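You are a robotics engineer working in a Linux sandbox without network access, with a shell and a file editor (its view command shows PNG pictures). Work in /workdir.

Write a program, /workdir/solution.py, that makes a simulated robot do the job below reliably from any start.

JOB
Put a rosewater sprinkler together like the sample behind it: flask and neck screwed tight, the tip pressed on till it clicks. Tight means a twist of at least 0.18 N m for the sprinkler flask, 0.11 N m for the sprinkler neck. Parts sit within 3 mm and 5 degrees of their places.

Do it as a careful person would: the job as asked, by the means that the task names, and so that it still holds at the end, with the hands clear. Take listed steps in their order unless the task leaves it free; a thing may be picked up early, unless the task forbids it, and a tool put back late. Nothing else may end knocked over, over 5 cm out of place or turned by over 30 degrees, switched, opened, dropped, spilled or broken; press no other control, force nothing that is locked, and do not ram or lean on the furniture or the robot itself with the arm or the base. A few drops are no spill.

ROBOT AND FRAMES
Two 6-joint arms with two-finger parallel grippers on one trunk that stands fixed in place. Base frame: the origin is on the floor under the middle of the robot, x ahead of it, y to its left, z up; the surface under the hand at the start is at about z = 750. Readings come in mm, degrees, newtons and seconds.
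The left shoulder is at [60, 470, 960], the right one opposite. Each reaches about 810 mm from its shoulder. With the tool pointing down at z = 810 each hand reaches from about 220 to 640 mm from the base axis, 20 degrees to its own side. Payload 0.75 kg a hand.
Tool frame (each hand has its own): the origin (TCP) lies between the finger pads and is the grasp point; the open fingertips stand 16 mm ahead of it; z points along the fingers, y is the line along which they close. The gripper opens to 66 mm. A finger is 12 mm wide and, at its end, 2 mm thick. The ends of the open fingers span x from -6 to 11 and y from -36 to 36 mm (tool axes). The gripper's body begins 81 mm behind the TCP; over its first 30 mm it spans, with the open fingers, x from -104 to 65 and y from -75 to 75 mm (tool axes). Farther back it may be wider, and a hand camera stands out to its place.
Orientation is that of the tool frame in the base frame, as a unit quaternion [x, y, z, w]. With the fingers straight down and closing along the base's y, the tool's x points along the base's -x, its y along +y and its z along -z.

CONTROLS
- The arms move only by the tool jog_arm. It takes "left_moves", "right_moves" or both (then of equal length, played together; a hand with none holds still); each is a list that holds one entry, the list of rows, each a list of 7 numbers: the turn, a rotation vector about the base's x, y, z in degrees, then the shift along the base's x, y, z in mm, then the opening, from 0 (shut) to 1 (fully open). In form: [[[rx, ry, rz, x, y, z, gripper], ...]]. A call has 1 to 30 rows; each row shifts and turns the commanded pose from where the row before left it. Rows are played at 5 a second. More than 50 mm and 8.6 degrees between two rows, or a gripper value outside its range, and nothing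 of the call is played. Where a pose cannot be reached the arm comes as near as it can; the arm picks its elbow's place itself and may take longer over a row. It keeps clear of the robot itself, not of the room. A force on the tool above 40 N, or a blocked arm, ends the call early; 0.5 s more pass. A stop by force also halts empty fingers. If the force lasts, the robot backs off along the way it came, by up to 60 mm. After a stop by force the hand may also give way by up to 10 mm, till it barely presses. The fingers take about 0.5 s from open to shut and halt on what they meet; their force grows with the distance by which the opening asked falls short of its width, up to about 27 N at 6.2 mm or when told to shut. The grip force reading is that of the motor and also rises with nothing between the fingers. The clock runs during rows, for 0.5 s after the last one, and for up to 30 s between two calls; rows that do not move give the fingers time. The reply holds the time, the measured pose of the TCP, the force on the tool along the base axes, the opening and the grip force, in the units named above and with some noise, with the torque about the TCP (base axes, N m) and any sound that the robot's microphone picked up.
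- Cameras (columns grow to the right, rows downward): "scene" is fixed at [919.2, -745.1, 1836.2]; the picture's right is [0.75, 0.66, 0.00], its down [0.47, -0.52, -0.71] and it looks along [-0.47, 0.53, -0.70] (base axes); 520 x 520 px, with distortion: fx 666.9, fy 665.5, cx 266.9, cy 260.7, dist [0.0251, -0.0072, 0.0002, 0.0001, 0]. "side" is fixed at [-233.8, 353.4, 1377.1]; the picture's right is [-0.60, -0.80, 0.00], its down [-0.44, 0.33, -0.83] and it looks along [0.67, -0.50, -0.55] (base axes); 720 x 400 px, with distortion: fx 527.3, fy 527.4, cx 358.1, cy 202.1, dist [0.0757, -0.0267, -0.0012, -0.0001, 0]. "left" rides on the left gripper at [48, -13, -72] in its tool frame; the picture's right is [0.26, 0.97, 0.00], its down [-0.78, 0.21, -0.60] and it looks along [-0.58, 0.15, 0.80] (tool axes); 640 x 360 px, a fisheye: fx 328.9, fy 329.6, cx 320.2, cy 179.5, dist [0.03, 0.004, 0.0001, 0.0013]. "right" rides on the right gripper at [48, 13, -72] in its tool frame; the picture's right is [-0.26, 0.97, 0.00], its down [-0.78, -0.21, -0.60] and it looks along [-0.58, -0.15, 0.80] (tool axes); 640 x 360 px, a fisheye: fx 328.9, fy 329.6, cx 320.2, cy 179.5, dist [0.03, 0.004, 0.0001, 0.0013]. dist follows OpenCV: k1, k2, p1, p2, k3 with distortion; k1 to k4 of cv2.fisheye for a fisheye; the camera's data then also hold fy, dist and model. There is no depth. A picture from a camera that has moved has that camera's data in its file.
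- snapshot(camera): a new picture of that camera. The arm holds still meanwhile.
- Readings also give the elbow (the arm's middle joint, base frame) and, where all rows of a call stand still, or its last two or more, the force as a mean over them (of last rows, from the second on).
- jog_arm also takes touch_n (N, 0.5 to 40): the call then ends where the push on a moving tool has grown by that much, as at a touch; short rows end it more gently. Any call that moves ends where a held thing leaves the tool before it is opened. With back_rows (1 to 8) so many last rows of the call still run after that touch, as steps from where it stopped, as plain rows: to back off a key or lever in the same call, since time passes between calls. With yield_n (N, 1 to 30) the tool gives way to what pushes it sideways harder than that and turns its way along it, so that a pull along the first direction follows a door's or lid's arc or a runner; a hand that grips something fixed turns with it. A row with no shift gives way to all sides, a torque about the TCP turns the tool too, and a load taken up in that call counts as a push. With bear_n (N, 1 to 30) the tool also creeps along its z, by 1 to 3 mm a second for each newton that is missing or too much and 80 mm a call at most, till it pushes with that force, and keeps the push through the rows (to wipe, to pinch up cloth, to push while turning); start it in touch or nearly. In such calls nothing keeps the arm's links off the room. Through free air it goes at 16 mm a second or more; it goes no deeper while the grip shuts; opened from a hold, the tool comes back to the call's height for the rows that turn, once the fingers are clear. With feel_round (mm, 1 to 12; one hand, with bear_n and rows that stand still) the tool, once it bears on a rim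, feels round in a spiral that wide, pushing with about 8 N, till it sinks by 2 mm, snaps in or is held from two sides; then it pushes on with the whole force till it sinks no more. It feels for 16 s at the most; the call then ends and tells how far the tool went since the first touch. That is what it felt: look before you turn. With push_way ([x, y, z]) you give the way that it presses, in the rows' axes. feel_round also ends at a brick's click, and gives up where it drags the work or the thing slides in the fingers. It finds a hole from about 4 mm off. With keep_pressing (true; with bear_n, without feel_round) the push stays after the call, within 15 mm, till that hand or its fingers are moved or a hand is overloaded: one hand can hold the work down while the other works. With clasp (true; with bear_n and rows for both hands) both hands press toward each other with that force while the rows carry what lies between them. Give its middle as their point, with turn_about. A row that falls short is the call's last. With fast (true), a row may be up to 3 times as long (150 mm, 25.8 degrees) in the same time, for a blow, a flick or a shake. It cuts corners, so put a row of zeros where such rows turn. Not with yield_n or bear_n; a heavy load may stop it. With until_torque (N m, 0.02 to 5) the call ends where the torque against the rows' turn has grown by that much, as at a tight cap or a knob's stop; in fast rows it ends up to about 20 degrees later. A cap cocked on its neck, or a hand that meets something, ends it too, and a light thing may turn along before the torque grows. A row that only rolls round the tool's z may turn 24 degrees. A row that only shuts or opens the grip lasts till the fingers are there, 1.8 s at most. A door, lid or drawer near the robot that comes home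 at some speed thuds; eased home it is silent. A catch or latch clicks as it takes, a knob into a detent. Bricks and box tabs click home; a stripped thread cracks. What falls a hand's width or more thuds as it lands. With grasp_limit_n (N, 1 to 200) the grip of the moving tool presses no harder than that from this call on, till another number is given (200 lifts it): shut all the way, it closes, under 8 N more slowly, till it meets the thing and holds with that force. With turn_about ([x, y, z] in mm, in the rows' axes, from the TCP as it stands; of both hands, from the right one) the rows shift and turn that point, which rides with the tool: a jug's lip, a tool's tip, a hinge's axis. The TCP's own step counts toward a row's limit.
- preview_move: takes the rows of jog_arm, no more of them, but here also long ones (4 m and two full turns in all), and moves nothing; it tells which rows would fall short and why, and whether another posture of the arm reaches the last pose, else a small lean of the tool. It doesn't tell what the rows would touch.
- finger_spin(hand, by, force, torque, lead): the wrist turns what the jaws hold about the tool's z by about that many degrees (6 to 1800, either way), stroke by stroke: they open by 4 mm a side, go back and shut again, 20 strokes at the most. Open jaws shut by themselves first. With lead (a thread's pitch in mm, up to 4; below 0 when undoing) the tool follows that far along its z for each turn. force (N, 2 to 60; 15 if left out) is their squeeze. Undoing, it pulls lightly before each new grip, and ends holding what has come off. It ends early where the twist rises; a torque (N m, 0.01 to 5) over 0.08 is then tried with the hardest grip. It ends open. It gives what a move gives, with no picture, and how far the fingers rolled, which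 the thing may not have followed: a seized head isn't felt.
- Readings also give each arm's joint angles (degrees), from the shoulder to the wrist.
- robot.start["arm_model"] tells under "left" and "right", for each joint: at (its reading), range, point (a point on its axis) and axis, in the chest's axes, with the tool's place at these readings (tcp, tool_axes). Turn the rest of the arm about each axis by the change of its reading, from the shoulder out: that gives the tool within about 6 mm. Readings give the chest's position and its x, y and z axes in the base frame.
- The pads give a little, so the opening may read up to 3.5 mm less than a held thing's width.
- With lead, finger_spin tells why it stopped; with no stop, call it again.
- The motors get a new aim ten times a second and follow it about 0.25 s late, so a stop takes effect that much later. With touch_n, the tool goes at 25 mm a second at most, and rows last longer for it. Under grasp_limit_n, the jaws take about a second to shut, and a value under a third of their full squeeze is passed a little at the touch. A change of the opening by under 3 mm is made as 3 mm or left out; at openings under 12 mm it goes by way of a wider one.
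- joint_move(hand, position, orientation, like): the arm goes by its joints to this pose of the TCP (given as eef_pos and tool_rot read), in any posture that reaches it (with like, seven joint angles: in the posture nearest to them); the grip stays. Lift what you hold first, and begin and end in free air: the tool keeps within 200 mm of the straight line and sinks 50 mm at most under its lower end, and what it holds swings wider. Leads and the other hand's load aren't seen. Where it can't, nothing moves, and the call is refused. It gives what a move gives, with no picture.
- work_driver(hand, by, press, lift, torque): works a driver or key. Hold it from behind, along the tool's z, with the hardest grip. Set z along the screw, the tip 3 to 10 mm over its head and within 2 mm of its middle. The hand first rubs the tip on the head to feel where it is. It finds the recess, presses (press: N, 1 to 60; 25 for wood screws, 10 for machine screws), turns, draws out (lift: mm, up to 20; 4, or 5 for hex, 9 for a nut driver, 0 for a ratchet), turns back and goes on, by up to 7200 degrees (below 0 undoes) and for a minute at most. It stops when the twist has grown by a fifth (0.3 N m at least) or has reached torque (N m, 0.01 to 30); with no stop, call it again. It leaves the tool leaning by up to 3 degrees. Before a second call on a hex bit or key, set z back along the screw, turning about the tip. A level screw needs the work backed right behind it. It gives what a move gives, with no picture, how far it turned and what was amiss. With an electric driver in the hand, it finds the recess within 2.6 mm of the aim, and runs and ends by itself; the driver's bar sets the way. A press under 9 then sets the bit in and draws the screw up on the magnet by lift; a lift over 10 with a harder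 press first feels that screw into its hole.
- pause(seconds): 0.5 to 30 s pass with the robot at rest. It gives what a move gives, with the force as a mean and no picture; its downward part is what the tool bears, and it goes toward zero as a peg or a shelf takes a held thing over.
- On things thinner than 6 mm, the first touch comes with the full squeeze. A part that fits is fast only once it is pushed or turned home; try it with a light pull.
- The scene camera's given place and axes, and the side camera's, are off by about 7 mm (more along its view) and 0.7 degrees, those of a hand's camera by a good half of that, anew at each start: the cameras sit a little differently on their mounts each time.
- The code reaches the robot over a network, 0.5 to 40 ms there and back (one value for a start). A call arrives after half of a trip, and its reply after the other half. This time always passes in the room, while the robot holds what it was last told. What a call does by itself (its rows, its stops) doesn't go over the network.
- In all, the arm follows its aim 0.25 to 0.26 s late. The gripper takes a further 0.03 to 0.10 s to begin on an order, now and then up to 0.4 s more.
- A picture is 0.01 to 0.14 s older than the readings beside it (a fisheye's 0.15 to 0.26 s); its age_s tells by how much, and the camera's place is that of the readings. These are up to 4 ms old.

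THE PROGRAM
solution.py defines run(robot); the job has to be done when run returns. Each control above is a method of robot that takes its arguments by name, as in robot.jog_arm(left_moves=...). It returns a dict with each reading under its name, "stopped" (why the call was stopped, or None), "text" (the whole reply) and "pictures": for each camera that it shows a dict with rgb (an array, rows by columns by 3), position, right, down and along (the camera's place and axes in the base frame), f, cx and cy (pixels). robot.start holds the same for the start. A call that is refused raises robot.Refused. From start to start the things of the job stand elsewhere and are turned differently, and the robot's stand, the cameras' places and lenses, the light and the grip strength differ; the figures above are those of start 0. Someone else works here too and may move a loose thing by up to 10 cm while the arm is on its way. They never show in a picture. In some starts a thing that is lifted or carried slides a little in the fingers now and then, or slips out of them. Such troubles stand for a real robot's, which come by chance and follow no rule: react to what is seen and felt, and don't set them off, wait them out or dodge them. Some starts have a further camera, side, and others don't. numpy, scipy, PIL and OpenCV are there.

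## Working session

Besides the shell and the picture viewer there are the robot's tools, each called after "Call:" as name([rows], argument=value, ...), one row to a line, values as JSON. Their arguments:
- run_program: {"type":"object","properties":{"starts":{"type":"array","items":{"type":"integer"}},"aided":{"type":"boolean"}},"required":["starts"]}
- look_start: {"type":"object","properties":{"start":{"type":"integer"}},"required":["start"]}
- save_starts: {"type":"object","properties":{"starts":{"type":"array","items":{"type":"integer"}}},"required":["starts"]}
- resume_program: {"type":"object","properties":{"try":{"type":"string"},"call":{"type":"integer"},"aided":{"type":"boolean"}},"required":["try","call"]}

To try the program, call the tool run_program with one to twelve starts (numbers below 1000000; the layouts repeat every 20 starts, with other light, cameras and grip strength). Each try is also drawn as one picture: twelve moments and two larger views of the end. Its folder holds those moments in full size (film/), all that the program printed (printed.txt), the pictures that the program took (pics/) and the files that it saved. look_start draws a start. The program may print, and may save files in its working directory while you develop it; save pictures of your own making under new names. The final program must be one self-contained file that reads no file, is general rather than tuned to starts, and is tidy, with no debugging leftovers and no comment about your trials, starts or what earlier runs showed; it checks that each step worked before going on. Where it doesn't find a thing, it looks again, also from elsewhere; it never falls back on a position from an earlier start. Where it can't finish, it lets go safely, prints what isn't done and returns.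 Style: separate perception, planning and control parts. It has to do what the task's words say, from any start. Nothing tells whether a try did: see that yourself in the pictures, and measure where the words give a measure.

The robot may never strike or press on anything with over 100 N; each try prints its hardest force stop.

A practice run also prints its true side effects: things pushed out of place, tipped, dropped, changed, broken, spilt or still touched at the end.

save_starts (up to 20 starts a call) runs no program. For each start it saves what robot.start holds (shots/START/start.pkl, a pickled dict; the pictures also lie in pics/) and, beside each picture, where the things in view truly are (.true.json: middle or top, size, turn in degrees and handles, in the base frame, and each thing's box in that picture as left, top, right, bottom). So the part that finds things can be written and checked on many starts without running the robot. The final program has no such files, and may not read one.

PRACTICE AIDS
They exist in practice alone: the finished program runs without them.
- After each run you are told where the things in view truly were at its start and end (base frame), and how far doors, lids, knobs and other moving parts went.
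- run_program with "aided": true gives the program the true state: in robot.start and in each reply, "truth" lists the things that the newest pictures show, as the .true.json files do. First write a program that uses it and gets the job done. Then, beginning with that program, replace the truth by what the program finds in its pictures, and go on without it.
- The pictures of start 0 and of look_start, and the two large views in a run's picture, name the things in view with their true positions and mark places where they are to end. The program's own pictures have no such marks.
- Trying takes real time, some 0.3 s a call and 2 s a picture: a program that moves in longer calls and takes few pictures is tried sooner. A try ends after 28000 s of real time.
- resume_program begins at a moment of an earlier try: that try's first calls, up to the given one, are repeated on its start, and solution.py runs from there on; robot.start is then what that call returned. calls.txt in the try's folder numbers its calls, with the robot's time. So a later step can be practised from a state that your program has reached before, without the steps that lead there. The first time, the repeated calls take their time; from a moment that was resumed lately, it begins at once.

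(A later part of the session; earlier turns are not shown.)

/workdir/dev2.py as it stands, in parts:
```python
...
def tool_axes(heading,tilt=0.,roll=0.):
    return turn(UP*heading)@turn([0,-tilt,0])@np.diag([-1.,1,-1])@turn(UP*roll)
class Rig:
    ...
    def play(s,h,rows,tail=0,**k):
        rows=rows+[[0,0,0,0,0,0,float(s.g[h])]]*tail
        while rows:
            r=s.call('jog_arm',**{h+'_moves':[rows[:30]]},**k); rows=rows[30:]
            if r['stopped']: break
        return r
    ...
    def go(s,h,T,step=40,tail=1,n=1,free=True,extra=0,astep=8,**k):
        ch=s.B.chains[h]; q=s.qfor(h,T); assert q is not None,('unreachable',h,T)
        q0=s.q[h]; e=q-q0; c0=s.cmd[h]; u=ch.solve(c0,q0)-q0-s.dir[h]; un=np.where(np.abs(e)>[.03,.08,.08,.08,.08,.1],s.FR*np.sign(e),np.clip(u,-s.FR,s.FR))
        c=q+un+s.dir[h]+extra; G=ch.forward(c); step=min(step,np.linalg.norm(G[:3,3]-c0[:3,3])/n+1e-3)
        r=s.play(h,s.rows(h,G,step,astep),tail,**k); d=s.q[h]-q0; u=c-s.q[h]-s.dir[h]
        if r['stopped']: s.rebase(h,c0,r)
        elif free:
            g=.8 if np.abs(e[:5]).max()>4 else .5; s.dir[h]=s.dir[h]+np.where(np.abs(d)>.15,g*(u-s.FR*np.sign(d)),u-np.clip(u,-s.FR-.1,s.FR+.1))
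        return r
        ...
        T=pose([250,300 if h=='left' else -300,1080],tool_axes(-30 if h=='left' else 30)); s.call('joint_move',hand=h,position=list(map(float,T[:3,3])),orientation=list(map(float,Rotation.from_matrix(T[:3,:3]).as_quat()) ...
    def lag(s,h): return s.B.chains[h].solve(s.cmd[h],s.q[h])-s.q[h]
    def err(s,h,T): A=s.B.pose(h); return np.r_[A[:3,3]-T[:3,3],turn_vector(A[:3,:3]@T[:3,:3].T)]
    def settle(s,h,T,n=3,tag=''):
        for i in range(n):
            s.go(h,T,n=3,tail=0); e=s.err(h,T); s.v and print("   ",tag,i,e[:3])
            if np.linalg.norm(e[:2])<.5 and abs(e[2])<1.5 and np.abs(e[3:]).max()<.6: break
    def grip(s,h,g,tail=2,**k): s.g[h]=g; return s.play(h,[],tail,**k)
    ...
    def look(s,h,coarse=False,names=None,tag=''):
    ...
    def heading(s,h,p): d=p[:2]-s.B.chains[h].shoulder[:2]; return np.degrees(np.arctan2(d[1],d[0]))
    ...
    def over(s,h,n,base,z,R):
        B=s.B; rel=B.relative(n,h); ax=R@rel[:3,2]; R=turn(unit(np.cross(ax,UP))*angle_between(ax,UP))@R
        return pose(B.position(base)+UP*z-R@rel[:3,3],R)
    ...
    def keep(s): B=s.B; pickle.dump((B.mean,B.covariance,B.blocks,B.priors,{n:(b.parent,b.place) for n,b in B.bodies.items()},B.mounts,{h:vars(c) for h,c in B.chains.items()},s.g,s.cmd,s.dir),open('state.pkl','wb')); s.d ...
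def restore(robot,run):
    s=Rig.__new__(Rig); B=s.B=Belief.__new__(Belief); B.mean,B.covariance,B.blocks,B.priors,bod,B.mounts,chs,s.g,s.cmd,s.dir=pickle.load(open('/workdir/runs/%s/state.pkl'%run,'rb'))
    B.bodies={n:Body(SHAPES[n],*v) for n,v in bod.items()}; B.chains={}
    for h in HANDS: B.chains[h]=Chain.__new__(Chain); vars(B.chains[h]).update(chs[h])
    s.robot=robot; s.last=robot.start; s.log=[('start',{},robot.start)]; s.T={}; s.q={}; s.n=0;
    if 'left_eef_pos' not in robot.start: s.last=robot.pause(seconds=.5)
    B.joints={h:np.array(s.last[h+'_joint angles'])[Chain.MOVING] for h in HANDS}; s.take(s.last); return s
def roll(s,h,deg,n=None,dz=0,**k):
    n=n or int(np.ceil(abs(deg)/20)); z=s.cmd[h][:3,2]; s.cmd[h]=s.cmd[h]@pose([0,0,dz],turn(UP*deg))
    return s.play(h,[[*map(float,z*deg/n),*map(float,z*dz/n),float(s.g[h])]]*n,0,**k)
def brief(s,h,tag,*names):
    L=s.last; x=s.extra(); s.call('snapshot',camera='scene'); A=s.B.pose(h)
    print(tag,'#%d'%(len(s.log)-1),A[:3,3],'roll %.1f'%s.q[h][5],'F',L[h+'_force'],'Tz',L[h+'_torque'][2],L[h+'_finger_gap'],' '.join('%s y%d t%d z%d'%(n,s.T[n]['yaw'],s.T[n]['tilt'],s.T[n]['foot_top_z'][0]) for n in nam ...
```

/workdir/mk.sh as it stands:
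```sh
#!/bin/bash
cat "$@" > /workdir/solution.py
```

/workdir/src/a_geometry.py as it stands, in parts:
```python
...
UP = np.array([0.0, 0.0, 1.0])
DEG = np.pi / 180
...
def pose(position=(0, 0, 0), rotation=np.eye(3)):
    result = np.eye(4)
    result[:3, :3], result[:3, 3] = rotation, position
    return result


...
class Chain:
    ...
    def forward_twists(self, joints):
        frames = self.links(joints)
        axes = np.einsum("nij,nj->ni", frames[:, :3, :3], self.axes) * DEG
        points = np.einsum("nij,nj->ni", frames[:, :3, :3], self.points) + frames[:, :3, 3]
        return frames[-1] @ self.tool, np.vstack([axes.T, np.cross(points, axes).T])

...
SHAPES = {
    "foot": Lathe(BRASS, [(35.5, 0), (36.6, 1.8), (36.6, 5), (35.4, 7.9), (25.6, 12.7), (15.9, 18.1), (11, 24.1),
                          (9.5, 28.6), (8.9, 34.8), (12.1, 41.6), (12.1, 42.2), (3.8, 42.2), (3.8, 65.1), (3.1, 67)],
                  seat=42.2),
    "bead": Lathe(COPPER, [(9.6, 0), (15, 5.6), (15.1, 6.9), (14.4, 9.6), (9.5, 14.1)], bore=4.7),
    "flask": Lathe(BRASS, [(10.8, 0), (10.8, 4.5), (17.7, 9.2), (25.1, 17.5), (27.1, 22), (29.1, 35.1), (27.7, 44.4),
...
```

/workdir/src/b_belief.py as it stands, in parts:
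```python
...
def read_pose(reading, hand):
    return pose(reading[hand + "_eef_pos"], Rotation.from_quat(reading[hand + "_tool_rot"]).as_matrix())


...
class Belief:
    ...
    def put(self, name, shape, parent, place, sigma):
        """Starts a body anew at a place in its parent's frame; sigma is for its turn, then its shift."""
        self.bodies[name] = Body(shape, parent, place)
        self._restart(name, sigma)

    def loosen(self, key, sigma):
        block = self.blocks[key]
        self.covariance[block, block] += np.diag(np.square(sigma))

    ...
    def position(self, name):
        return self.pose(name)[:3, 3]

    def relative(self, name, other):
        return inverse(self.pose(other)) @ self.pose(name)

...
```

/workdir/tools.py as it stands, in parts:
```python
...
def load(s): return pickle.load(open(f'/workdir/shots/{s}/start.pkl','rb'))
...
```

Call:
resume_program(try="013_start0", call=80, aided=true)

```text
start 0: the program ran to its end; ended at 111 s after 26 calls; force stops 0; side effects: sp bulb is still touched; picture: runs/014_start0/film.png
truly, at the start (base frame, mm): sprinkler foot middle [413.0, 57.0, 783.0], turned 80.0 degrees; copper bead middle [344.0, -173.0, 777.0], turned 89.0 degrees; green petal collar middle [376.0, 181.0, 775.0], turned 82.0 degrees; sprinkler flask middle [388.0, 270.0, 808.0], turned 82.0 degrees; sprinkler neck middle [343.0, -233.0, 811.0], turned 89.0 degrees; pierced sprinkler tip middle [344.0, -113.0, 776.0], turned 89.0 degrees; long peg board middle [344.0, -173.0, 764.0], turned -91.0 degrees; sample sign middle [511.0, 54.0, 769.0], turned -65.0 degrees; water jug middle [400.0, -400.0, 855.0], turned -70.0 degrees; small peg board middle [382.0, 226.0, 764.0], turned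 -98.0 degrees; sample sprinkler middle [674.0, 107.0, 879.0], turned 65.0 degrees
truly, at the end (base frame, mm): sprinkler foot middle [415.0, 55.0, 784.0], turned 79.0 degrees; copper bead middle [415.0, 54.0, 799.0], turned -160.0 degrees; green petal collar middle [375.0, 183.0, 775.0], turned 83.0 degrees; sprinkler flask middle [416.0, 54.0, 856.0], turned 64.0 degrees; sprinkler neck middle [343.0, -233.0, 811.0], turned 89.0 degrees; pierced sprinkler tip middle [344.0, -113.0, 776.0], turned 89.0 degrees; sample sign middle [511.0, 54.0, 769.0], turned -65.0 degrees; small peg board middle [380.0, 228.0, 764.0], turned -97.0 degrees; long peg board middle [344.0, -173.0, 764.0], turned -91.0 degrees; sample sprinkler middle [674.0, 107.0, 879.0], turned 65.0 degrees; water jug middle [400.0, -400.0, 855.0], turned -70.0 degrees; white paper wrapper middle [721.0, 222.0, 751.0], its own corners [[725.0, 197.0, 750.0], [744.0, 233.0, 750.0], [717.0, 247.0, 750.0], [699.0, 212.0, 750.0]], 100% lying open; red and green broom middle [765.0, -71.0, 774.0], turned 16.0 degrees
down #2 [410.26  55.68 859.12] roll 2.2 F [-4.1, 5.5, -1.2] Tz 0.01 56.8 flask y64 t1 z816 foot y80 t0 z750 
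    [-0.15 -0.24 67.69] [ 0.14 -0.61 -0.59 -0.32 -0.29  0.03]
down #4 [411.17  55.1  855.94] roll 2.3 F [-0.8, 1.8, -0.5] Tz -0.03 56.8 flask y64 t3 z812 foot y80 t0 z750 
    [ 0.91 -0.89 64.51] [ 0.13 -0.66 -0.2  -0.22 -0.15  0.24]
down #6 [411.18  55.02 854.16] roll 2.3 F [0.9, 0.1, -0.1] Tz -0.03 56.8 flask y64 t3 z810 foot y80 t0 z750 
    [ 1.   -1.   62.73] [ 0.11 -0.52 -0.2  -0.17 -0.09  0.22]
down #8 [410.78  55.84 852.18] roll 2.3 F [2.5, -1.7, 10.2] Tz -0.04 56.8 flask y64 t0 z810 foot y80 t0 z750 
    [ 0.56 -0.08 60.75] [ 0.1  -0.34 -0.23 -0.06 -0.25  0.21]
down #10 [410.78  55.74 852.08] roll 2.3 F [0.7, -0.4, 11.0] Tz -0.02 56.8 flask y64 t0 z810 foot y80 t0 z750 
    [ 0.53 -0.25 60.65] [ 0.13 -0.12 -0.07  0.1  -0.58  0.27]
press #12 [411.29  55.34 852.19] roll 2.3 F [-0.2, 0.3, 14.7] Tz -0.04 56.8 flask y64 t1 z810 foot y79 t1 z750 
    [ 0.11  0.07  0.1   0.21 -0.72  0.22] [0.41, 0.97, 15.04] [0.13, 0.31, -0.04]
press #14 [411.5   55.26 852.2 ] roll 2.3 F [-1.1, 1.8, 15.6] Tz -0.05 56.8 flask y64 t1 z810 foot y79 t1 z750 
    [ 0.12  0.39 -0.03  0.21 -0.67  0.23] [-0.34, 1.8, 15.72] [0.09, 0.28, -0.05]
press #16 [411.8   54.96 852.2 ] roll 2.5 F [-1.2, 3.3, 16.7] Tz -0.06 56.8 flask y64 t1 z810 foot y79 t1 z750 
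    [ 0.1   0.54  0.18  0.26 -0.93  0.09] [-1.38, 2.81, 17.58] [0.14, 0.28, -0.06]
press #18 [412.11  54.68 852.51] roll 2.3 F [-1.5, 2.5, 19.9] Tz -0.02 56.8 flask y64 t1 z810 foot y79 t1 z750 
    [ 0.13  0.97 -0.07  0.2  -0.7   0.23] [-1.29, 2.64, 19.29] [0.2, 0.26, -0.02]
press #20 [412.42  54.38 852.52] roll 2.3 F [-3.5, 4.6, 20.9] Tz -0.02 56.8 flask y64 t1 z810 foot y79 t1 z750 
    [ 0.13  1.04  0.3   0.2  -1.13  0.23] [-3.64, 5.56, 20.73] [0.18, 0.24, -0.02]
press #22 [413.23  53.29 852.62] roll 2.4 F [-3.1, 5.4, 21.7] Tz -0.05 57.1 flask y64 t2 z810 foot y79 t2 z749 
    [ 0.12  1.32  0.27  0.2  -0.88  0.12] [-2.91, 4.48, 22.47] [0.21, 0.18, -0.05]
press #24 [413.63  52.89 852.62] roll 2.4 F [-3.8, 4.9, 24.5] Tz 0.0 57.1 flask y64 t2 z810 foot y79 t2 z749 
    [ 0.11  1.45  0.53  0.25 -1.15  0.08] [-3.76, 5.45, 24.07] [0.18, 0.21, 0.0]
press #26 [413.44  53.11 850.44] roll 2.4 F [-2.8, 3.8, 23.3] Tz -0.02 57.1 flask y64 t1 z810 foot y79 t1 z750 
    [ 0.12  1.68  0.15  0.2  -0.85  0.12] [-2.82, 3.7, 24.84] [0.25, 0.21, -0.02]
```

```bash
cd /workdir && head -n 12 runs/014_start0/printed.txt | cut -c1-200
```

```text
down #2 [410.26  55.68 859.12] roll 2.2 F [-4.1, 5.5, -1.2] Tz 0.01 56.8 flask y64 t1 z816 foot y80 t0 z750 
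    [-0.15 -0.24 67.69] [ 0.14 -0.61 -0.59 -0.32 -0.29  0.03]
down #4 [411.17  55.1  855.94] roll 2.3 F [-0.8, 1.8, -0.5] Tz -0.03 56.8 flask y64 t3 z812 foot y80 t0 z750 
    [ 0.91 -0.89 64.51] [ 0.13 -0.66 -0.2  -0.22 -0.15  0.24]
down #6 [411.18  55.02 854.16] roll 2.3 F [0.9, 0.1, -0.1] Tz -0.03 56.8 flask y64 t3 z810 foot y80 t0 z750 
    [ 1.   -1.   62.73] [ 0.11 -0.52 -0.2  -0.17 -0.09  0.22]
down #8 [410.78  55.84 852.18] roll 2.3 F [2.5, -1.7, 10.2] Tz -0.04 56.8 flask y64 t0 z810 foot y80 t0 z750 
    [ 0.56 -0.08 60.75] [ 0.1  -0.34 -0.23 -0.06 -0.25  0.21]
down #10 [410.78  55.74 852.08] roll 2.3 F [0.7, -0.4, 11.0] Tz -0.02 56.8 flask y64 t0 z810 foot y80 t0 z750 
    [ 0.53 -0.25 60.65] [ 0.13 -0.12 -0.07  0.1  -0.58  0.27]
press #12 [411.29  55.34 852.19] roll 2.3 F [-0.2, 0.3, 14.7] Tz -0.04 56.8 flask y64 t1 z810 foot y79 t1 z750 
    [ 0.11  0.07  0.1   0.21 -0.72  0.22] [0.41, 0.97, 15.04] [0.13, 0.31, -0.04]
```

```bash
cd /workdir && python3 - <<'E'
s=open('dev2.py').read()
s=s.replace("        c=q+un+s.dir[h]+extra;","        un=np.where(np.abs(extra)>.05,s.FR*np.sign(extra),un); c=q+un+s.dir[h]+extra;")
s=s.replace("    def lag(s,h)","""    def press(s,h,F,T=None,**k):
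        A,tw=s.B.chains[h].forward_twists(s.q[h]); v=(tw[3:]+np.cross(tw[:3].T,A[:3,3]).T)/DEG/1000
        return s.go(h,s.B.pose(h) if T is None else T,n=3,tail=1,free=False,extra=v.T@(-F*UP)/[1.5,3.5,3.5,.5,1.2,.3],**k)
    def lag(s,h)""")
open('dev2.py','w').write(s)
E
cat > e8.py <<'E'
def run(robot):
    s=restore(robot,'013_start0'); B=s.B; h='left'; N=('flask','foot')
    try:
        R=B.pose(h)[:3,:3]
        for z in (67,64,61,58): s.go(h,s.over(h,'flask','foot',z,R),n=3,tail=0,free=z>60)
        brief(s,h,'down',*N); s.press(h,4); brief(s,h,'press',*N); roll(s,h,160); brief(s,h,'roll',*N)
        for k in range(4):
            z=B.pose(h)[2,3]; s.press(h,0); s.grip(h,1,3); B.loosen('foot',[0,0,0,1,1,0]); 
            if k==0: B.put('flask',SHAPES['flask'],'foot',pose([0,0,59.]),[.3,.3,.01,.3,.3,1.])
            roll(s,h,s.q[h][5]-165); brief(s,h,'back',*N); s.look(h)
            R=tool_axes(s.heading(h,B.position('foot')),0,-165); s.settle(h,pose(B.position('flask')+42*UP,R),4); s.look(h); print('   rel',B.relative('flask',h)[:3,3],B.position('flask'))
            s.grip(h,0,4); brief(s,h,'shut',*N); s.press(h,6); brief(s,h,'press',*N)
            for i in range(4 if k<1 else 8):
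                r=roll(s,h,80 if k<1 else 40,4,until_torque=.1); brief(s,h,'roll',*N)
                if r['stopped']: break
            if r['stopped']: break
    finally: s.keep()
E
./mk.sh src/a_geometry.py src/b_belief.py devtruth.py dev2.py e8.py
```

```text
(no output)
```

Call:
resume_program(try="013_start0", call=80, aided=true)

```text
start 0: the program ran to its end; ended at 176 s after 91 calls; force stops 0; side effects: sp bulb is still touched; picture: runs/015_start0/film.png
truly, at the start (base frame, mm): sprinkler foot middle [413.0, 57.0, 783.0], turned 80.0 degrees; copper bead middle [344.0, -173.0, 777.0], turned 89.0 degrees; green petal collar middle [376.0, 181.0, 775.0], turned 82.0 degrees; sprinkler flask middle [388.0, 270.0, 808.0], turned 82.0 degrees; sprinkler neck middle [343.0, -233.0, 811.0], turned 89.0 degrees; pierced sprinkler tip middle [344.0, -113.0, 776.0], turned 89.0 degrees; long peg board middle [344.0, -173.0, 764.0], turned -91.0 degrees; sample sign middle [511.0, 54.0, 769.0], turned -65.0 degrees; water jug middle [400.0, -400.0, 855.0], turned -70.0 degrees; small peg board middle [382.0, 226.0, 764.0], turned -98.0 degrees; sample sprinkler middle [674.0, 107.0, 879.0], turned 65.0 degrees
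truly, at the end (base frame, mm): sprinkler foot middle [411.0, 59.0, 784.0], turned 73.0 degrees; copper bead middle [411.0, 59.0, 799.0], turned -166.0 degrees; green petal collar middle [375.0, 183.0, 775.0], turned 83.0 degrees; sprinkler flask middle [411.0, 59.0, 852.0], turned 45.0 degrees; sprinkler neck middle [343.0, -233.0, 811.0], turned 89.0 degrees; pierced sprinkler tip middle [344.0, -113.0, 776.0], turned 89.0 degrees; sample sign middle [511.0, 54.0, 769.0], turned -65.0 degrees; small peg board middle [380.0, 228.0, 764.0], turned -97.0 degrees; long peg board middle [344.0, -173.0, 764.0], turned -91.0 degrees; sample sprinkler middle [674.0, 107.0, 879.0], turned 65.0 degrees; water jug middle [400.0, -400.0, 855.0], turned -70.0 degrees; white paper wrapper middle [721.0, 222.0, 751.0], its own corners [[725.0, 197.0, 750.0], [744.0, 233.0, 750.0], [717.0, 247.0, 750.0], [699.0, 212.0, 750.0]], 100% lying open; red and green broom middle [765.0, -71.0, 774.0], turned 16.0 degrees
  58.61 850.07] roll 167.9 F [4.5, -5.0, -2.2] Tz 0.0 56.3 flask y-55 t0 z808 foot y76 t0 z750 
press #45 [413.48  58.82 849.87] roll 168.0 F [-1.6, 3.4, 9.7] Tz 0.02 56.3 flask y-55 t0 z808 foot y76 t0 z750 
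roll #47 [413.92  58.99 849.68] roll 128.3 F [-4.6, 3.9, 10.5] Tz 0.01 56.3 flask y-94 t0 z808 foot y76 t0 z750 
roll #49 [413.79  58.95 849.27] roll 88.7 F [1.7, -1.4, 9.6] Tz 0.05 56.3 flask y-134 t0 z808 foot y76 t0 z750 
roll #51 [413.68  58.7  848.77] roll 48.5 F [-3.7, 4.3, 9.2] Tz 0.04 56.3 flask y-174 t0 z808 foot y76 t0 z750 
roll #53 [413.6   58.83 848.67] roll 8.5 F [1.8, -1.7, 10.3] Tz 0.02 56.3 flask y146 t0 z808 foot y76 t0 z750 
roll #55 [413.44  58.76 848.38] roll -31.5 F [-3.6, 3.6, 9.5] Tz 0.01 56.3 flask y106 t0 z807 foot y76 t0 z750 
roll #57 [413.29  58.89 848.17] roll -71.7 F [-2.9, 4.2, 9.7] Tz 0.0 56.3 flask y66 t0 z807 foot y76 t0 z750 
roll #59 [413.06  58.91 847.87] roll -111.4 F [-4.5, 5.1, 8.1] Tz 0.04 56.3 flask y27 t0 z807 foot y76 t0 z750 
roll #61 [413.13  59.22 847.66] roll -151.5 F [5.1, -4.8, 11.9] Tz 0.07 56.3 flask y-13 t0 z807 foot y76 t0 z750 
back #65 [410.36  60.66 845.08] roll 164.6 F [2.2, 0.1, 1.0] Tz -0.02 66.1 flask y-13 t0 z807 foot y76 t0 z750 
   rel [ 0.87 -2.32 41.36] [413.37  58.31 809.06]
shut #73 [413.79  59.59 849.58] roll 167.6 F [2.4, -1.7, 5.9] Tz -0.07 56.8 flask y-13 t0 z807 foot y77 t0 z750 
press #75 [414.16  60.   849.25] roll 167.6 F [5.0, -6.1, 15.0] Tz -0.03 56.8 flask y-13 t0 z807 foot y77 t0 z750 
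roll #77 [414.27  60.15 848.65] roll 127.9 F [-4.2, 4.6, 9.3] Tz 0.0 56.8 flask y-53 t0 z807 foot y77 t0 z750 
roll #79 [414.44  59.89 848.13] roll 88.4 F [0.9, -1.2, 8.5] Tz 0.06 56.8 flask y-92 t0 z807 foot y77 t0 z750 
roll #81 [413.85  59.32 847.68] roll 48.2 F [0.3, -1.0, 9.4] Tz 0.04 56.8 flask y-133 t0 z807 foot y76 t0 z750 
roll #83 [412.52  59.05 847.2 ] roll 8.0 F [1.8, -2.5, 11.2] Tz 0.01 56.8 flask y-173 t0 z806 foot y74 t0 z750 
roll #85 [411.81  59.17 846.46] roll -31.8 F [-1.4, 1.0, 8.0] Tz 0.07 56.8 flask y148 t0 z806 foot y74 t0 z750 
roll #87 [411.13  59.   845.94] roll -71.8 F [3.7, -5.6, 13.0] Tz 0.04 56.5 flask y108 t0 z806 foot y74 t0 z750 
roll #89 [410.66  59.61 845.66] roll -111.9 F [-1.7, 2.1, 9.9] Tz 0.05 56.5 flask y68 t0 z806 foot y74 t0 z750 
roll #91 [409.73  59.72 844.52] roll -136.9 F [3.8, -4.2, 2.8] Tz -0.11 56.0 flask y45 t0 z806 foot y73 t0 z750 stopped in row 4 (left hand): the torque grew by the amount asked; the commanded pose is now the measured one
```

```bash
cd /workdir && head -n -14 runs/015_start0/printed.txt | cut -c1-200
```

```text
down #5 [410.57  56.23 852.27] roll 2.3 F [-0.3, 0.8, 8.4] Tz -0.01 56.8 flask y64 t0 z810 foot y80 t0 z750 
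press #7 [410.38  56.53 852.09] roll 2.4 F [-2.0, 2.7, 10.0] Tz -0.03 56.8 flask y64 t0 z810 foot y80 t0 z750 
roll #9 [411.35  55.98 851.72] roll -156.8 F [3.4, -1.7, 9.7] Tz 0.01 57.1 flask y-96 t0 z809 foot y79 t0 z750 
back #13 [410.18  57.29 849.28] roll 165.1 F [-5.5, 6.2, -0.1] Tz 0.02 66.1 flask y-96 t0 z809 foot y79 t0 z750 
   rel [-0.52 -1.54 42.92] [411.84  56.46 809.74]
shut #21 [412.17  57.43 853.25] roll 167.4 F [7.2, -5.1, 0.1] Tz 0.0 56.0 flask y-96 t0 z809 foot y79 t0 z750 
press #23 [412.36  57.5  852.94] roll 167.3 F [4.7, -4.4, 14.8] Tz -0.03 56.0 flask y-96 t0 z809 foot y79 t0 z750 
roll #25 [409.77  56.86 853.83] roll 88.2 F [-2.8, 3.7, 15.2] Tz 0.01 56.0 flask y-175 t0 z809 foot y79 t0 z750 
roll #27 [412.63  59.51 854.02] roll 8.1 F [1.2, -0.4, 15.3] Tz 0.04 56.0 flask y105 t0 z809 foot y75 t0 z750 
roll #29 [415.01  59.86 854.22] roll -72.0 F [2.8, 0.6, 12.7] Tz 0.07 56.0 flask y25 t0 z808 foot y75 t0 z750 
roll #31 [415.21  58.28 854.13] roll -152.1 F [6.6, -4.4, 12.0] Tz 0.0 56.0 flask y-55 t0 z808 foot y76 t0 z750 
back #35 [413.2   60.38 850.36] roll 164.8 F [-2.7, 3.7, 0.6] Tz -0.01 66.1 flask y-55 t0 z808 foot y76 t0 z750 
   rel [ 1.07 -0.63 40.19] [412.83  57.69 809.34]
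shut #43 [413.51  58.61 850.07] roll 167.9 F [4.5, -5.0, -2.2] Tz 0.0 56.3 flask y-55 t0 z808 foot y76 t0 z750 
press #45 [413.48  58.82 849.87] roll 168.0 F [-1.6, 3.4, 9.7] Tz 0.02 56.3 flask y-55 t0 z808 foot y76 t0 z750 
roll #47 [413.92  58.99 849.68] roll 128.3 F [-4.6, 3.9, 10.5] Tz 0.01 56.3 flask y-94 t0 z808 foot y76 t0 z750 
roll #49 [413.79  58.95 849.27] roll 88.7 F [1.7, -1.4, 9.6] Tz 0.05 56.3 flask y-134 t0 z808 foot y76 t0 z750 
roll #51 [413.68  58.7  848.77] roll 48.5 F [-3.7, 4.3, 9.2] Tz 0.04 56.3 flask y-174 t0 z808 foot y76 t0 z750 
roll #53 [413.6   58.83 848.67] roll 8.5 F [1.8, -1.7, 10.3] Tz 0.02 56.3 flask y146 t0 z808 foot y76 t0 z750 
roll #55 [413.44  58.76 848.38] roll -31.5 F [-3.6, 3.6, 9.5] Tz 0.01 56.3 flask y106 t0 z807 foot y76 t0 z750 
roll #57 [413.29  58.89 848.17] roll -71.7 F [-2.9, 4.2, 9.7] Tz 0.0 56.3 flask y66 t0 z807 foot y76 t0 z750 
```

```bash
cd /workdir && tail -1 runs/015_start0/calls.txt; cat > e8.py <<'E'
def run(robot):
    s=restore(robot,'015_start0'); B=s.B; h='left'; N=('flask','foot')
    try:
        s.press(h,0); s.grip(h,1,3); B.loosen('foot',[0,0,0,2,2,0]); B.loosen('flask',[0,0,0,0,0,2]); roll(s,h,s.q[h][5]-60); s.look(h)
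        R=tool_axes(s.heading(h,B.position('foot')),0,-60); s.settle(h,pose(B.position('flask')+42*UP,R),4); s.look(h); s.settle(h,pose(B.position('flask')+42*UP,R),4)
        s.grip(h,0,4); brief(s,h,'shut',*N)
        for F in (6,14,22):
            s.press(h,F); brief(s,h,'press',*N)
            for i in range(8):
                roll(s,h,4,2); brief(s,h,'lag %.2f'%s.lag(h)[5],*N)
    finally: s.keep()
E
./mk.sh src/a_geometry.py src/b_belief.py devtruth.py dev2.py e8.py
```

```text
171 175.5 s snapshot
```

Call:
resume_program(try="015_start0", call=171, aided=true)

```text
start 0: the program ran to its end; ended at 220 s after 69 calls; force stops 0; side effects: sp bulb is still touched; picture: runs/016_start0/film.png
truly, at the start (base frame, mm): sprinkler foot middle [413.0, 57.0, 783.0], turned 80.0 degrees; copper bead middle [344.0, -173.0, 777.0], turned 89.0 degrees; green petal collar middle [376.0, 181.0, 775.0], turned 82.0 degrees; sprinkler flask middle [388.0, 270.0, 808.0], turned 82.0 degrees; sprinkler neck middle [343.0, -233.0, 811.0], turned 89.0 degrees; pierced sprinkler tip middle [344.0, -113.0, 776.0], turned 89.0 degrees; long peg board middle [344.0, -173.0, 764.0], turned -91.0 degrees; sample sign middle [511.0, 54.0, 769.0], turned -65.0 degrees; water jug middle [400.0, -400.0, 855.0], turned -70.0 degrees; small peg board middle [382.0, 226.0, 764.0], turned -98.0 degrees; sample sprinkler middle [674.0, 107.0, 879.0], turned 65.0 degrees
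truly, at the end (base frame, mm): sprinkler foot middle [457.0, 58.0, 784.0], turned 116.0 degrees; copper bead middle [458.0, 57.0, 799.0], turned -122.0 degrees; green petal collar middle [375.0, 183.0, 775.0], turned 83.0 degrees; sprinkler flask middle [458.0, 57.0, 852.0], turned 89.0 degrees; sprinkler neck middle [343.0, -233.0, 811.0], turned 89.0 degrees; pierced sprinkler tip middle [344.0, -113.0, 776.0], turned 89.0 degrees; sample sign middle [513.0, 54.0, 769.0], turned -67.0 degrees; small peg board middle [380.0, 228.0, 764.0], turned -97.0 degrees; sample sprinkler middle [674.0, 107.0, 879.0], turned 65.0 degrees; long peg board middle [344.0, -173.0, 764.0], turned -91.0 degrees; water jug middle [400.0, -400.0, 855.0], turned -70.0 degrees; white paper wrapper middle [721.0, 222.0, 751.0], its own corners [[725.0, 197.0, 750.0], [744.0, 233.0, 750.0], [717.0, 247.0, 750.0], [699.0, 212.0, 750.0]], 100% lying open; red and green broom middle [765.0, -71.0, 774.0], turned 16.0 degrees
 [-1.7, -3.0, 6.9] Tz 0.1 0.0 flask y91 t0 z806 foot y119 t0 z750 
lag -17.47 #29 [409.88  65.57 843.12] roll 41.2 F [-2.3, 0.4, 7.8] Tz 0.13 0.0 flask y91 t0 z806 foot y118 t0 z750 
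lag -17.14 #31 [410.29  65.89 842.92] roll 36.9 F [-6.8, 4.7, 7.6] Tz 0.08 0.0 flask y91 t0 z806 foot y118 t0 z750 
lag -17.29 #33 [410.99  66.81 842.92] roll 33.1 F [-0.7, -2.1, 7.6] Tz 0.07 0.0 flask y90 t0 z806 foot y118 t0 z750 
press #35 [406.38  75.83 825.79] roll 34.0 F [-7.1, 3.6, 9.8] Tz 0.0 0.0 flask y90 t0 z806 foot y118 t0 z750 
lag -17.25 #37 [406.49  76.34 825.5 ] roll 31.0 F [-2.7, 0.4, 10.8] Tz 0.06 0.0 flask y90 t0 z806 foot y118 t0 z750 
lag -17.06 #39 [406.59  77.76 825.4 ] roll 26.8 F [-6.4, 4.6, 9.3] Tz 0.11 0.0 flask y91 t0 z806 foot y118 t0 z750 
lag -17.57 #41 [406.39  79.08 824.01] roll 23.3 F [-4.3, 1.7, 9.6] Tz 0.11 0.0 flask y91 t0 z806 foot y118 t0 z750 
lag -17.76 #43 [407.29  79.79 824.31] roll 19.5 F [-3.1, 1.3, 10.3] Tz 0.15 0.0 flask y91 t0 z806 foot y118 t0 z750 
lag -18.08 #45 [408.6   81.1  824.31] roll 15.8 F [-6.3, 5.5, 9.5] Tz 0.11 0.0 flask y90 t0 z806 foot y118 t0 z750 
lag -18.58 #47 [410.    82.11 824.22] roll 12.3 F [-6.0, 6.1, 9.8] Tz 0.16 0.0 flask y89 t0 z806 foot y117 t0 z750 
lag -18.21 #49 [411.5   83.53 824.12] roll 7.9 F [-4.4, 5.6, 9.2] Tz 0.14 0.0 flask y89 t0 z806 foot y117 t0 z750 
lag -18.23 #51 [412.89  83.84 823.92] roll 3.9 F [0.1, -1.5, 11.7] Tz 0.17 0.0 flask y89 t0 z806 foot y116 t0 z750 
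press #53 [404.23 102.81 790.28] roll 5.5 F [1.0, -2.5, 4.5] Tz -0.03 0.0 flask y89 t0 z806 foot y116 t0 z750 
lag -17.29 #55 [404.33 104.52 788.3 ] roll 1.9 F [-0.5, -0.2, 1.4] Tz 0.03 0.0 flask y89 t0 z806 foot y116 t0 z750 
lag -16.95 #57 [404.43 105.53 787.7 ] roll -2.5 F [-3.9, 3.9, 1.7] Tz 0.0 0.0 flask y89 t0 z806 foot y116 t0 z750 
lag -17.17 #59 [405.43 105.23 787.3 ] roll -6.2 F [0.4, -0.9, 1.8] Tz 0.07 0.0 flask y89 t0 z806 foot y116 t0 z750 
lag -17.33 #61 [405.23 105.74 787.2 ] roll -10.1 F [-4.4, 5.6, 1.1] Tz -0.01 0.0 flask y89 t0 z806 foot y116 t0 z750 
lag -17.32 #63 [405.12 106.05 786.2 ] roll -14.1 F [2.8, -3.7, 1.3] Tz 0.04 0.0 flask y89 t0 z806 foot y116 t0 z750 
lag -17.05 #65 [405.13 106.66 785.41] roll -18.4 F [3.6, -4.5, 1.2] Tz -0.04 0.0 flask y89 t0 z806 foot y116 t0 z750 
lag -17.57 #67 [405.53 106.87 785.01] roll -21.8 F [-0.8, 1.7, 1.1] Tz -0.02 0.0 flask y89 t0 z806 foot y116 t0 z750 
lag -18.12 #69 [407.31 108.57 784.61] roll -25.3 F [0.3, 1.6, 1.3] Tz 0.05 0.0 flask y89 t0 z806 foot y116 t0 z750
```

```bash
cd /workdir && head -n -13 runs/016_start0/printed.txt | cut -c1-200
```

```text
shut #15 [412.14  59.5  852.  ] roll 63.1 F [-7.2, 5.3, 0.4] Tz -0.03 0.0 flask y90 t0 z806 foot y117 t0 z750 
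press #17 [409.54  61.94 847.31] roll 63.5 F [-1.1, -3.5, 5.2] Tz -0.05 0.0 flask y90 t0 z806 foot y117 t0 z750 
lag -16.15 #19 [408.95  63.07 844.22] roll 59.9 F [-4.1, 1.2, 3.4] Tz 0.06 0.0 flask y90 t0 z806 foot y117 t0 z750 
lag -16.66 #21 [409.15  63.69 844.12] roll 56.4 F [-5.3, 2.3, 5.1] Tz 0.06 0.0 flask y90 t0 z806 foot y117 t0 z750 
lag -16.76 #23 [409.26  64.41 843.42] roll 52.5 F [-0.2, -3.0, 7.5] Tz 0.09 0.0 flask y90 t0 z806 foot y118 t0 z750 
lag -17.03 #25 [409.37  64.73 843.22] roll 48.8 F [-0.5, -2.9, 9.4] Tz 0.06 0.0 flask y90 t0 z806 foot y118 t0 z750 
lag -16.72 #27 [409.58  65.15 843.22] roll 44.5 F [-1.7, -3.0, 6.9] Tz 0.1 0.0 flask y91 t0 z806 foot y119 t0 z750 
lag -17.47 #29 [409.88  65.57 843.12] roll 41.2 F [-2.3, 0.4, 7.8] Tz 0.13 0.0 flask y91 t0 z806 foot y118 t0 z750 
lag -17.14 #31 [410.29  65.89 842.92] roll 36.9 F [-6.8, 4.7, 7.6] Tz 0.08 0.0 flask y91 t0 z806 foot y118 t0 z750 
lag -17.29 #33 [410.99  66.81 842.92] roll 33.1 F [-0.7, -2.1, 7.6] Tz 0.07 0.0 flask y90 t0 z806 foot y118 t0 z750 
press #35 [406.38  75.83 825.79] roll 34.0 F [-7.1, 3.6, 9.8] Tz 0.0 0.0 flask y90 t0 z806 foot y118 t0 z750 
lag -17.25 #37 [406.49  76.34 825.5 ] roll 31.0 F [-2.7, 0.4, 10.8] Tz 0.06 0.0 flask y90 t0 z806 foot y118 t0 z750 
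lag -17.06 #39 [406.59  77.76 825.4 ] roll 26.8 F [-6.4, 4.6, 9.3] Tz 0.11 0.0 flask y91 t0 z806 foot y118 t0 z750 
lag -17.57 #41 [406.39  79.08 824.01] roll 23.3 F [-4.3, 1.7, 9.6] Tz 0.11 0.0 flask y91 t0 z806 foot y118 t0 z750 
lag -17.76 #43 [407.29  79.79 824.31] roll 19.5 F [-3.1, 1.3, 10.3] Tz 0.15 0.0 flask y91 t0 z806 foot y118 t0 z750 
```

```bash
cd /workdir && cat > lg.py <<'E'
import pickle,sys,numpy as np
np.set_printoptions(precision=1,suppress=True,linewidth=200)
L=pickle.load(open('/workdir/runs/%s/log.pkl'%sys.argv[1],'rb')); a,b=int(sys.argv[2]),int(sys.argv[3])
for i,(n,k,r) in list(enumerate(L))[a:b]:
    if n=='snapshot': print(i,'snap',k['camera'],[(t['name'][-5:],t['centre'][:2],t['yaw'],t['tilt']) for t in r.get('truth',[]) if 'foot' in t['name']]); continue
    for h in('left','right'):
        if h+'_moves' in k or k.get('hand')==h:
            m=np.array(k[h+'_moves'][0]) if h+'_moves' in k else np.zeros((1,7)); print(i,h[0],len(m),m[:,:6].sum(0),'g%.2f'%m[-1,6],{a:b for a,b in k.items() if 'moves' not in a},'->',r[h+'_eef_pos'],r[h+'_joint angles'][6],r[h+'_force'],r[h+'_finger_gap'],(r['stopped'] or '')[:70])
E
python3 lg.py 016_start0 0 15
```

```text
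1 l 4 [-0.4 -0.5 15.3  1.2 -1.5  7.9] g0.00 {} -> [404.6, 53.5, 846.0] -120.9 [-3.7, 3.6, -7.8] 56.0 
2 l 3 [0. 0. 0. 0. 0. 0.] g1.00 {} -> [409.0, 56.3, 846.3] -120.7 [4.7, -6.0, -1.6] 66.1 
3 l 10 [  2.5   1.3 180.7   0.    0.    0. ] g1.00 {} -> [400.4, 46.9, 858.2] 58.7 [-7.5, 5.8, -0.1] 66.1 
4 snap left [(' foot', [431.0, 36.0], 132.0, 0)]
5 l 3 [-1.9 -1.7 19.1  5.9 -4.6 25.8] g1.00 {} -> [407.6, 46.7, 864.7] 77.6 [-1.3, -0.6, -5.1] 66.1 
6 l 3 [ -0.4  -2.7 -12.1   3.    7.9  -6.6] g1.00 {} -> [413.0, 50.8, 866.6] 66.3 [8.6, -12.7, -0.4] 66.1 
7 l 3 [  1.8   1.5  -2.7  -3.    6.1 -26.7] g1.00 {} -> [409.7, 53.6, 859.0] 63.5 [-0.8, -4.8, 5.8] 66.1 
8 l 3 [ 0.7  0.6 -0.2  1.5  1.3 -8.3] g1.00 {} -> [407.7, 54.0, 846.4] 62.6 [-8.6, 4.6, 3.9] 66.1 
9 snap left [(' foot', [442.0, 44.0], 138.0, 0)]
10 l 3 [-1.5 -1.6  0.4  7.2 -0.9 21.9] g1.00 {} -> [411.9, 57.7, 850.4] 62.6 [-4.2, 0.8, -3.7] 66.1 
11 l 3 [-0.9 -0.9 -0.4 -1.6 -3.3  7.9] g1.00 {} -> [414.4, 56.4, 853.0] 62.6 [3.0, -8.1, -4.0] 66.1 
12 l 3 [-0.2  0.2  0.1 -1.7  0.1  0.1] g1.00 {} -> [414.3, 56.8, 856.0] 62.7 [8.3, -12.2, -2.8] 66.1 
13 l 3 [  1.3   1.2  -0.   -2.1   2.1 -17.8] g1.00 {} -> [411.5, 55.2, 853.2] 62.8 [2.0, -6.5, 2.5] 66.1 
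14 l 4 [0. 0. 0. 0. 0. 0.] g0.00 {} -> [412.1, 57.3, 853.1] 63.1 [-7.2, 5.3, 0.4] 0.0 
```

```bash
cd /workdir && python3 - <<'E'
s=open('dev2.py').read()
s=s.replace("""    return s.play(h,[[*map(float,z*deg/n),*map(float,z*dz/n),float(s.g[h])]]*n,0,**k)""","""    r=s.play(h,[[*map(float,z*deg/n),*map(float,z*dz/n),float(s.g[h])]]*n,0,**k)
    if r['stopped']: s.cmd[h]=read_pose(r,h)
    return r""")
s+='''
def regrip(s,h,n,gz,to,lift=30,g=1,N=()):
    B=s.B; s.press(h,0); s.grip(h,g,3); B.loosen('foot',[0,0,0,1.5,1.5,0]); A=B.pose(h); s.go(h,pose(B.position(n)+(gz+lift)*UP,A[:3,:3]),step=12); roll(s,h,s.q[h][5]-to)
    R=tool_axes(s.heading(h,B.position('foot')),0,-to); s.go(h,pose(B.position(n)+(gz+lift-8)*UP,R),n=3,tail=1); s.look(h); s.go(h,pose(B.position(n)+(gz+4)*UP,R),n=4); s.look(h)
    s.settle(h,pose(B.position(n)+gz*UP,R),5); s.grip(h,0,4); brief(s,h,'shut %s'%B.relative(n,h)[:3,3],*N)
'''
open('dev2.py','w').write(s)
E
cat > e8.py <<'E'
def run(robot):
    s=restore(robot,'015_start0'); B=s.B; h='left'; N=('flask','foot'); s.cmd[h]=read_pose(s.last,h)
    try:
        B.put('flask',SHAPES['flask'],'foot',pose([0,0,56.3]),[.3,.3,.01,.3,.3,.3]); B.loosen('foot',[0,0,0,2,2,0]); regrip(s,h,'flask',42,60,N=N)
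        for F in (6,14,22):
            s.press(h,F); brief(s,h,'press',*N)
            for i in range(8):
                roll(s,h,4,2); brief(s,h,'lag %.2f'%s.lag(h)[5],*N)
    finally: s.keep()
E
./mk.sh src/a_geometry.py src/b_belief.py devtruth.py dev2.py e8.py
```

```text
(no output)
```

Call:
resume_program(try="015_start0", call=171, aided=true)

```text
start 0: the program ran to its end; ended at 222 s after 69 calls; force stops 0; side effects: sp bulb is still touched; picture: runs/017_start0/film.png
truly, at the start (base frame, mm): sprinkler foot middle [413.0, 57.0, 783.0], turned 80.0 degrees; copper bead middle [344.0, -173.0, 777.0], turned 89.0 degrees; green petal collar middle [376.0, 181.0, 775.0], turned 82.0 degrees; sprinkler flask middle [388.0, 270.0, 808.0], turned 82.0 degrees; sprinkler neck middle [343.0, -233.0, 811.0], turned 89.0 degrees; pierced sprinkler tip middle [344.0, -113.0, 776.0], turned 89.0 degrees; long peg board middle [344.0, -173.0, 764.0], turned -91.0 degrees; sample sign middle [511.0, 54.0, 769.0], turned -65.0 degrees; water jug middle [400.0, -400.0, 855.0], turned -70.0 degrees; small peg board middle [382.0, 226.0, 764.0], turned -98.0 degrees; sample sprinkler middle [674.0, 107.0, 879.0], turned 65.0 degrees
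truly, at the end (base frame, mm): sprinkler foot middle [403.0, 64.0, 783.0], turned 10.0 degrees; copper bead middle [402.0, 64.0, 799.0], turned 131.0 degrees; green petal collar middle [375.0, 183.0, 775.0], turned 83.0 degrees; sprinkler flask middle [403.0, 64.0, 852.0], turned -33.0 degrees; sprinkler neck middle [343.0, -233.0, 811.0], turned 89.0 degrees; pierced sprinkler tip middle [344.0, -113.0, 776.0], turned 89.0 degrees; sample sign middle [511.0, 54.0, 769.0], turned -65.0 degrees; small peg board middle [380.0, 228.0, 764.0], turned -97.0 degrees; long peg board middle [344.0, -173.0, 764.0], turned -91.0 degrees; sample sprinkler middle [674.0, 107.0, 879.0], turned 65.0 degrees; water jug middle [400.0, -400.0, 855.0], turned -70.0 degrees; white paper wrapper middle [721.0, 222.0, 751.0], its own corners [[725.0, 197.0, 750.0], [744.0, 233.0, 750.0], [717.0, 247.0, 750.0], [699.0, 212.0, 750.0]], 100% lying open; red and green broom middle [765.0, -71.0, 774.0], turned 16.0 degrees
 [3.7, -6.7, 14.9] Tz 0.36 56.3 flask y29 t0 z806 foot y65 t0 z750 
lag -3.12 #29 [408.16  59.89 847.68] roll 42.3 F [3.4, -3.4, 13.8] Tz 0.34 56.3 flask y25 t0 z806 foot y62 t0 z750 
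lag -3.13 #31 [408.26  60.01 847.69] roll 38.3 F [3.1, -3.1, 14.0] Tz 0.43 56.3 flask y21 t0 z806 foot y59 t0 z750 
lag -3.09 #33 [408.38  59.93 847.4 ] roll 34.2 F [3.3, -3.4, 14.9] Tz 0.34 56.3 flask y17 t0 z806 foot y56 t0 z750 
press #35 [408.39  59.85 847.21] roll 34.0 F [2.6, -2.8, 25.3] Tz -0.04 56.3 flask y16 t0 z806 foot y55 t0 z750 
lag -3.89 #37 [408.29  59.85 847.11] roll 33.9 F [3.0, -5.4, 25.1] Tz 0.47 56.3 flask y16 t0 z806 foot y55 t0 z750 
lag -3.98 #39 [408.29  60.17 846.92] roll 30.0 F [3.9, -5.4, 25.5] Tz 0.54 56.3 flask y13 t0 z806 foot y53 t0 z750 
lag -4.13 #41 [408.21  60.39 846.44] roll 26.2 F [4.3, -6.9, 25.2] Tz 0.45 56.3 flask y9 t0 z806 foot y50 t0 z750 
lag -3.67 #43 [407.71  61.01 845.85] roll 21.7 F [-0.9, 0.1, 20.0] Tz 0.45 56.3 flask y5 t0 z806 foot y46 t0 z750 
lag -3.99 #45 [407.21  61.64 844.36] roll 18.0 F [0.2, -1.6, 20.4] Tz 0.42 56.3 flask y2 t0 z806 foot y43 t0 z750 
lag -3.29 #47 [406.51  62.67 839.48] roll 13.3 F [3.9, -4.6, 17.4] Tz 0.38 55.1 flask y-1 t0 z806 foot y40 t0 z750 
lag -2.90 #49 [405.71  63.81 835.21] roll 8.9 F [3.2, -3.9, 14.2] Tz 0.23 54.2 flask y-5 t0 z806 foot y37 t0 z750 
lag -3.47 #51 [405.51  64.53 833.63] roll 5.5 F [0.9, -2.0, 15.1] Tz 0.32 53.4 flask y-7 t0 z806 foot y34 t0 z750 
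press #53 [402.61  68.21 822.1 ] roll 6.0 F [9.2, -10.3, 27.2] Tz 0.03 50.2 flask y-8 t0 z806 foot y34 t0 z750 
lag -3.20 #55 [402.11  67.72 822.1 ] roll 4.5 F [3.2, -4.5, 23.5] Tz 0.33 50.2 flask y-9 t0 z806 foot y32 t0 z750 
lag -3.09 #57 [400.83  67.14 822.01] roll 0.4 F [4.5, -6.8, 25.3] Tz 0.3 50.2 flask y-14 t0 z806 foot y28 t0 z750 
lag -4.39 #59 [400.43  67.65 821.62] roll -2.3 F [5.6, -9.4, 25.2] Tz 0.53 50.2 flask y-16 t0 z806 foot y26 t0 z750 
lag -4.43 #61 [399.94  67.96 821.13] roll -6.2 F [1.8, -3.5, 24.2] Tz 0.49 50.2 flask y-20 t0 z806 foot y22 t0 z750 
lag -4.39 #63 [399.54  68.58 820.54] roll -10.3 F [2.7, -3.3, 23.7] Tz 0.48 49.9 flask y-23 t0 z806 foot y19 t0 z750 
lag -5.09 #65 [399.54  68.79 820.15] roll -13.6 F [4.8, -7.8, 26.4] Tz 0.59 49.9 flask y-26 t0 z806 foot y16 t0 z750 
lag -4.37 #67 [399.65  69.   819.76] roll -18.3 F [0.4, -1.8, 23.8] Tz 0.47 49.9 flask y-30 t0 z806 foot y13 t0 z750 
lag -5.11 #69 [400.34  69.71 819.56] roll -21.6 F [4.4, -5.7, 25.7] Tz 0.53 49.9 flask y-33 t0 z806 foot y10 t0 z750
```

```bash
cd /workdir && head -n -19 runs/017_start0/printed.txt | cut -c1-200
```

```text
shut [-0.19 -0.14 41.69] #15 [408.22  58.97 848.03] roll 63.1 F [-3.5, 4.5, 0.8] Tz -0.05 56.3 flask y46 t0 z806 foot y74 t0 z750 
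press #17 [408.31  58.97 847.93] roll 63.1 F [6.7, -8.3, 14.4] Tz -0.06 56.3 flask y46 t0 z806 foot y74 t0 z750 
lag -1.84 #19 [407.92  58.99 847.93] roll 61.0 F [-1.9, 1.0, 10.2] Tz 0.2 56.3 flask y43 t0 z806 foot y73 t0 z750 
lag -2.49 #21 [407.92  59.11 847.94] roll 57.6 F [-1.3, 2.4, 10.7] Tz 0.34 56.3 flask y40 t0 z806 foot y73 t0 z750 
lag -2.90 #23 [407.93  59.43 847.85] roll 54.0 F [-2.1, 1.8, 10.7] Tz 0.34 56.3 flask y36 t0 z806 foot y70 t0 z750 
lag -2.41 #25 [407.74  59.65 847.76] roll 49.6 F [-1.7, 2.0, 11.2] Tz 0.3 56.3 flask y32 t0 z806 foot y68 t0 z750 
lag -3.12 #27 [407.85  59.87 847.67] roll 46.3 F [3.7, -6.7, 14.9] Tz 0.36 56.3 flask y29 t0 z806 foot y65 t0 z750 
lag -3.12 #29 [408.16  59.89 847.68] roll 42.3 F [3.4, -3.4, 13.8] Tz 0.34 56.3 flask y25 t0 z806 foot y62 t0 z750 
lag -3.13 #31 [408.26  60.01 847.69] roll 38.3 F [3.1, -3.1, 14.0] Tz 0.43 56.3 flask y21 t0 z806 foot y59 t0 z750 
```

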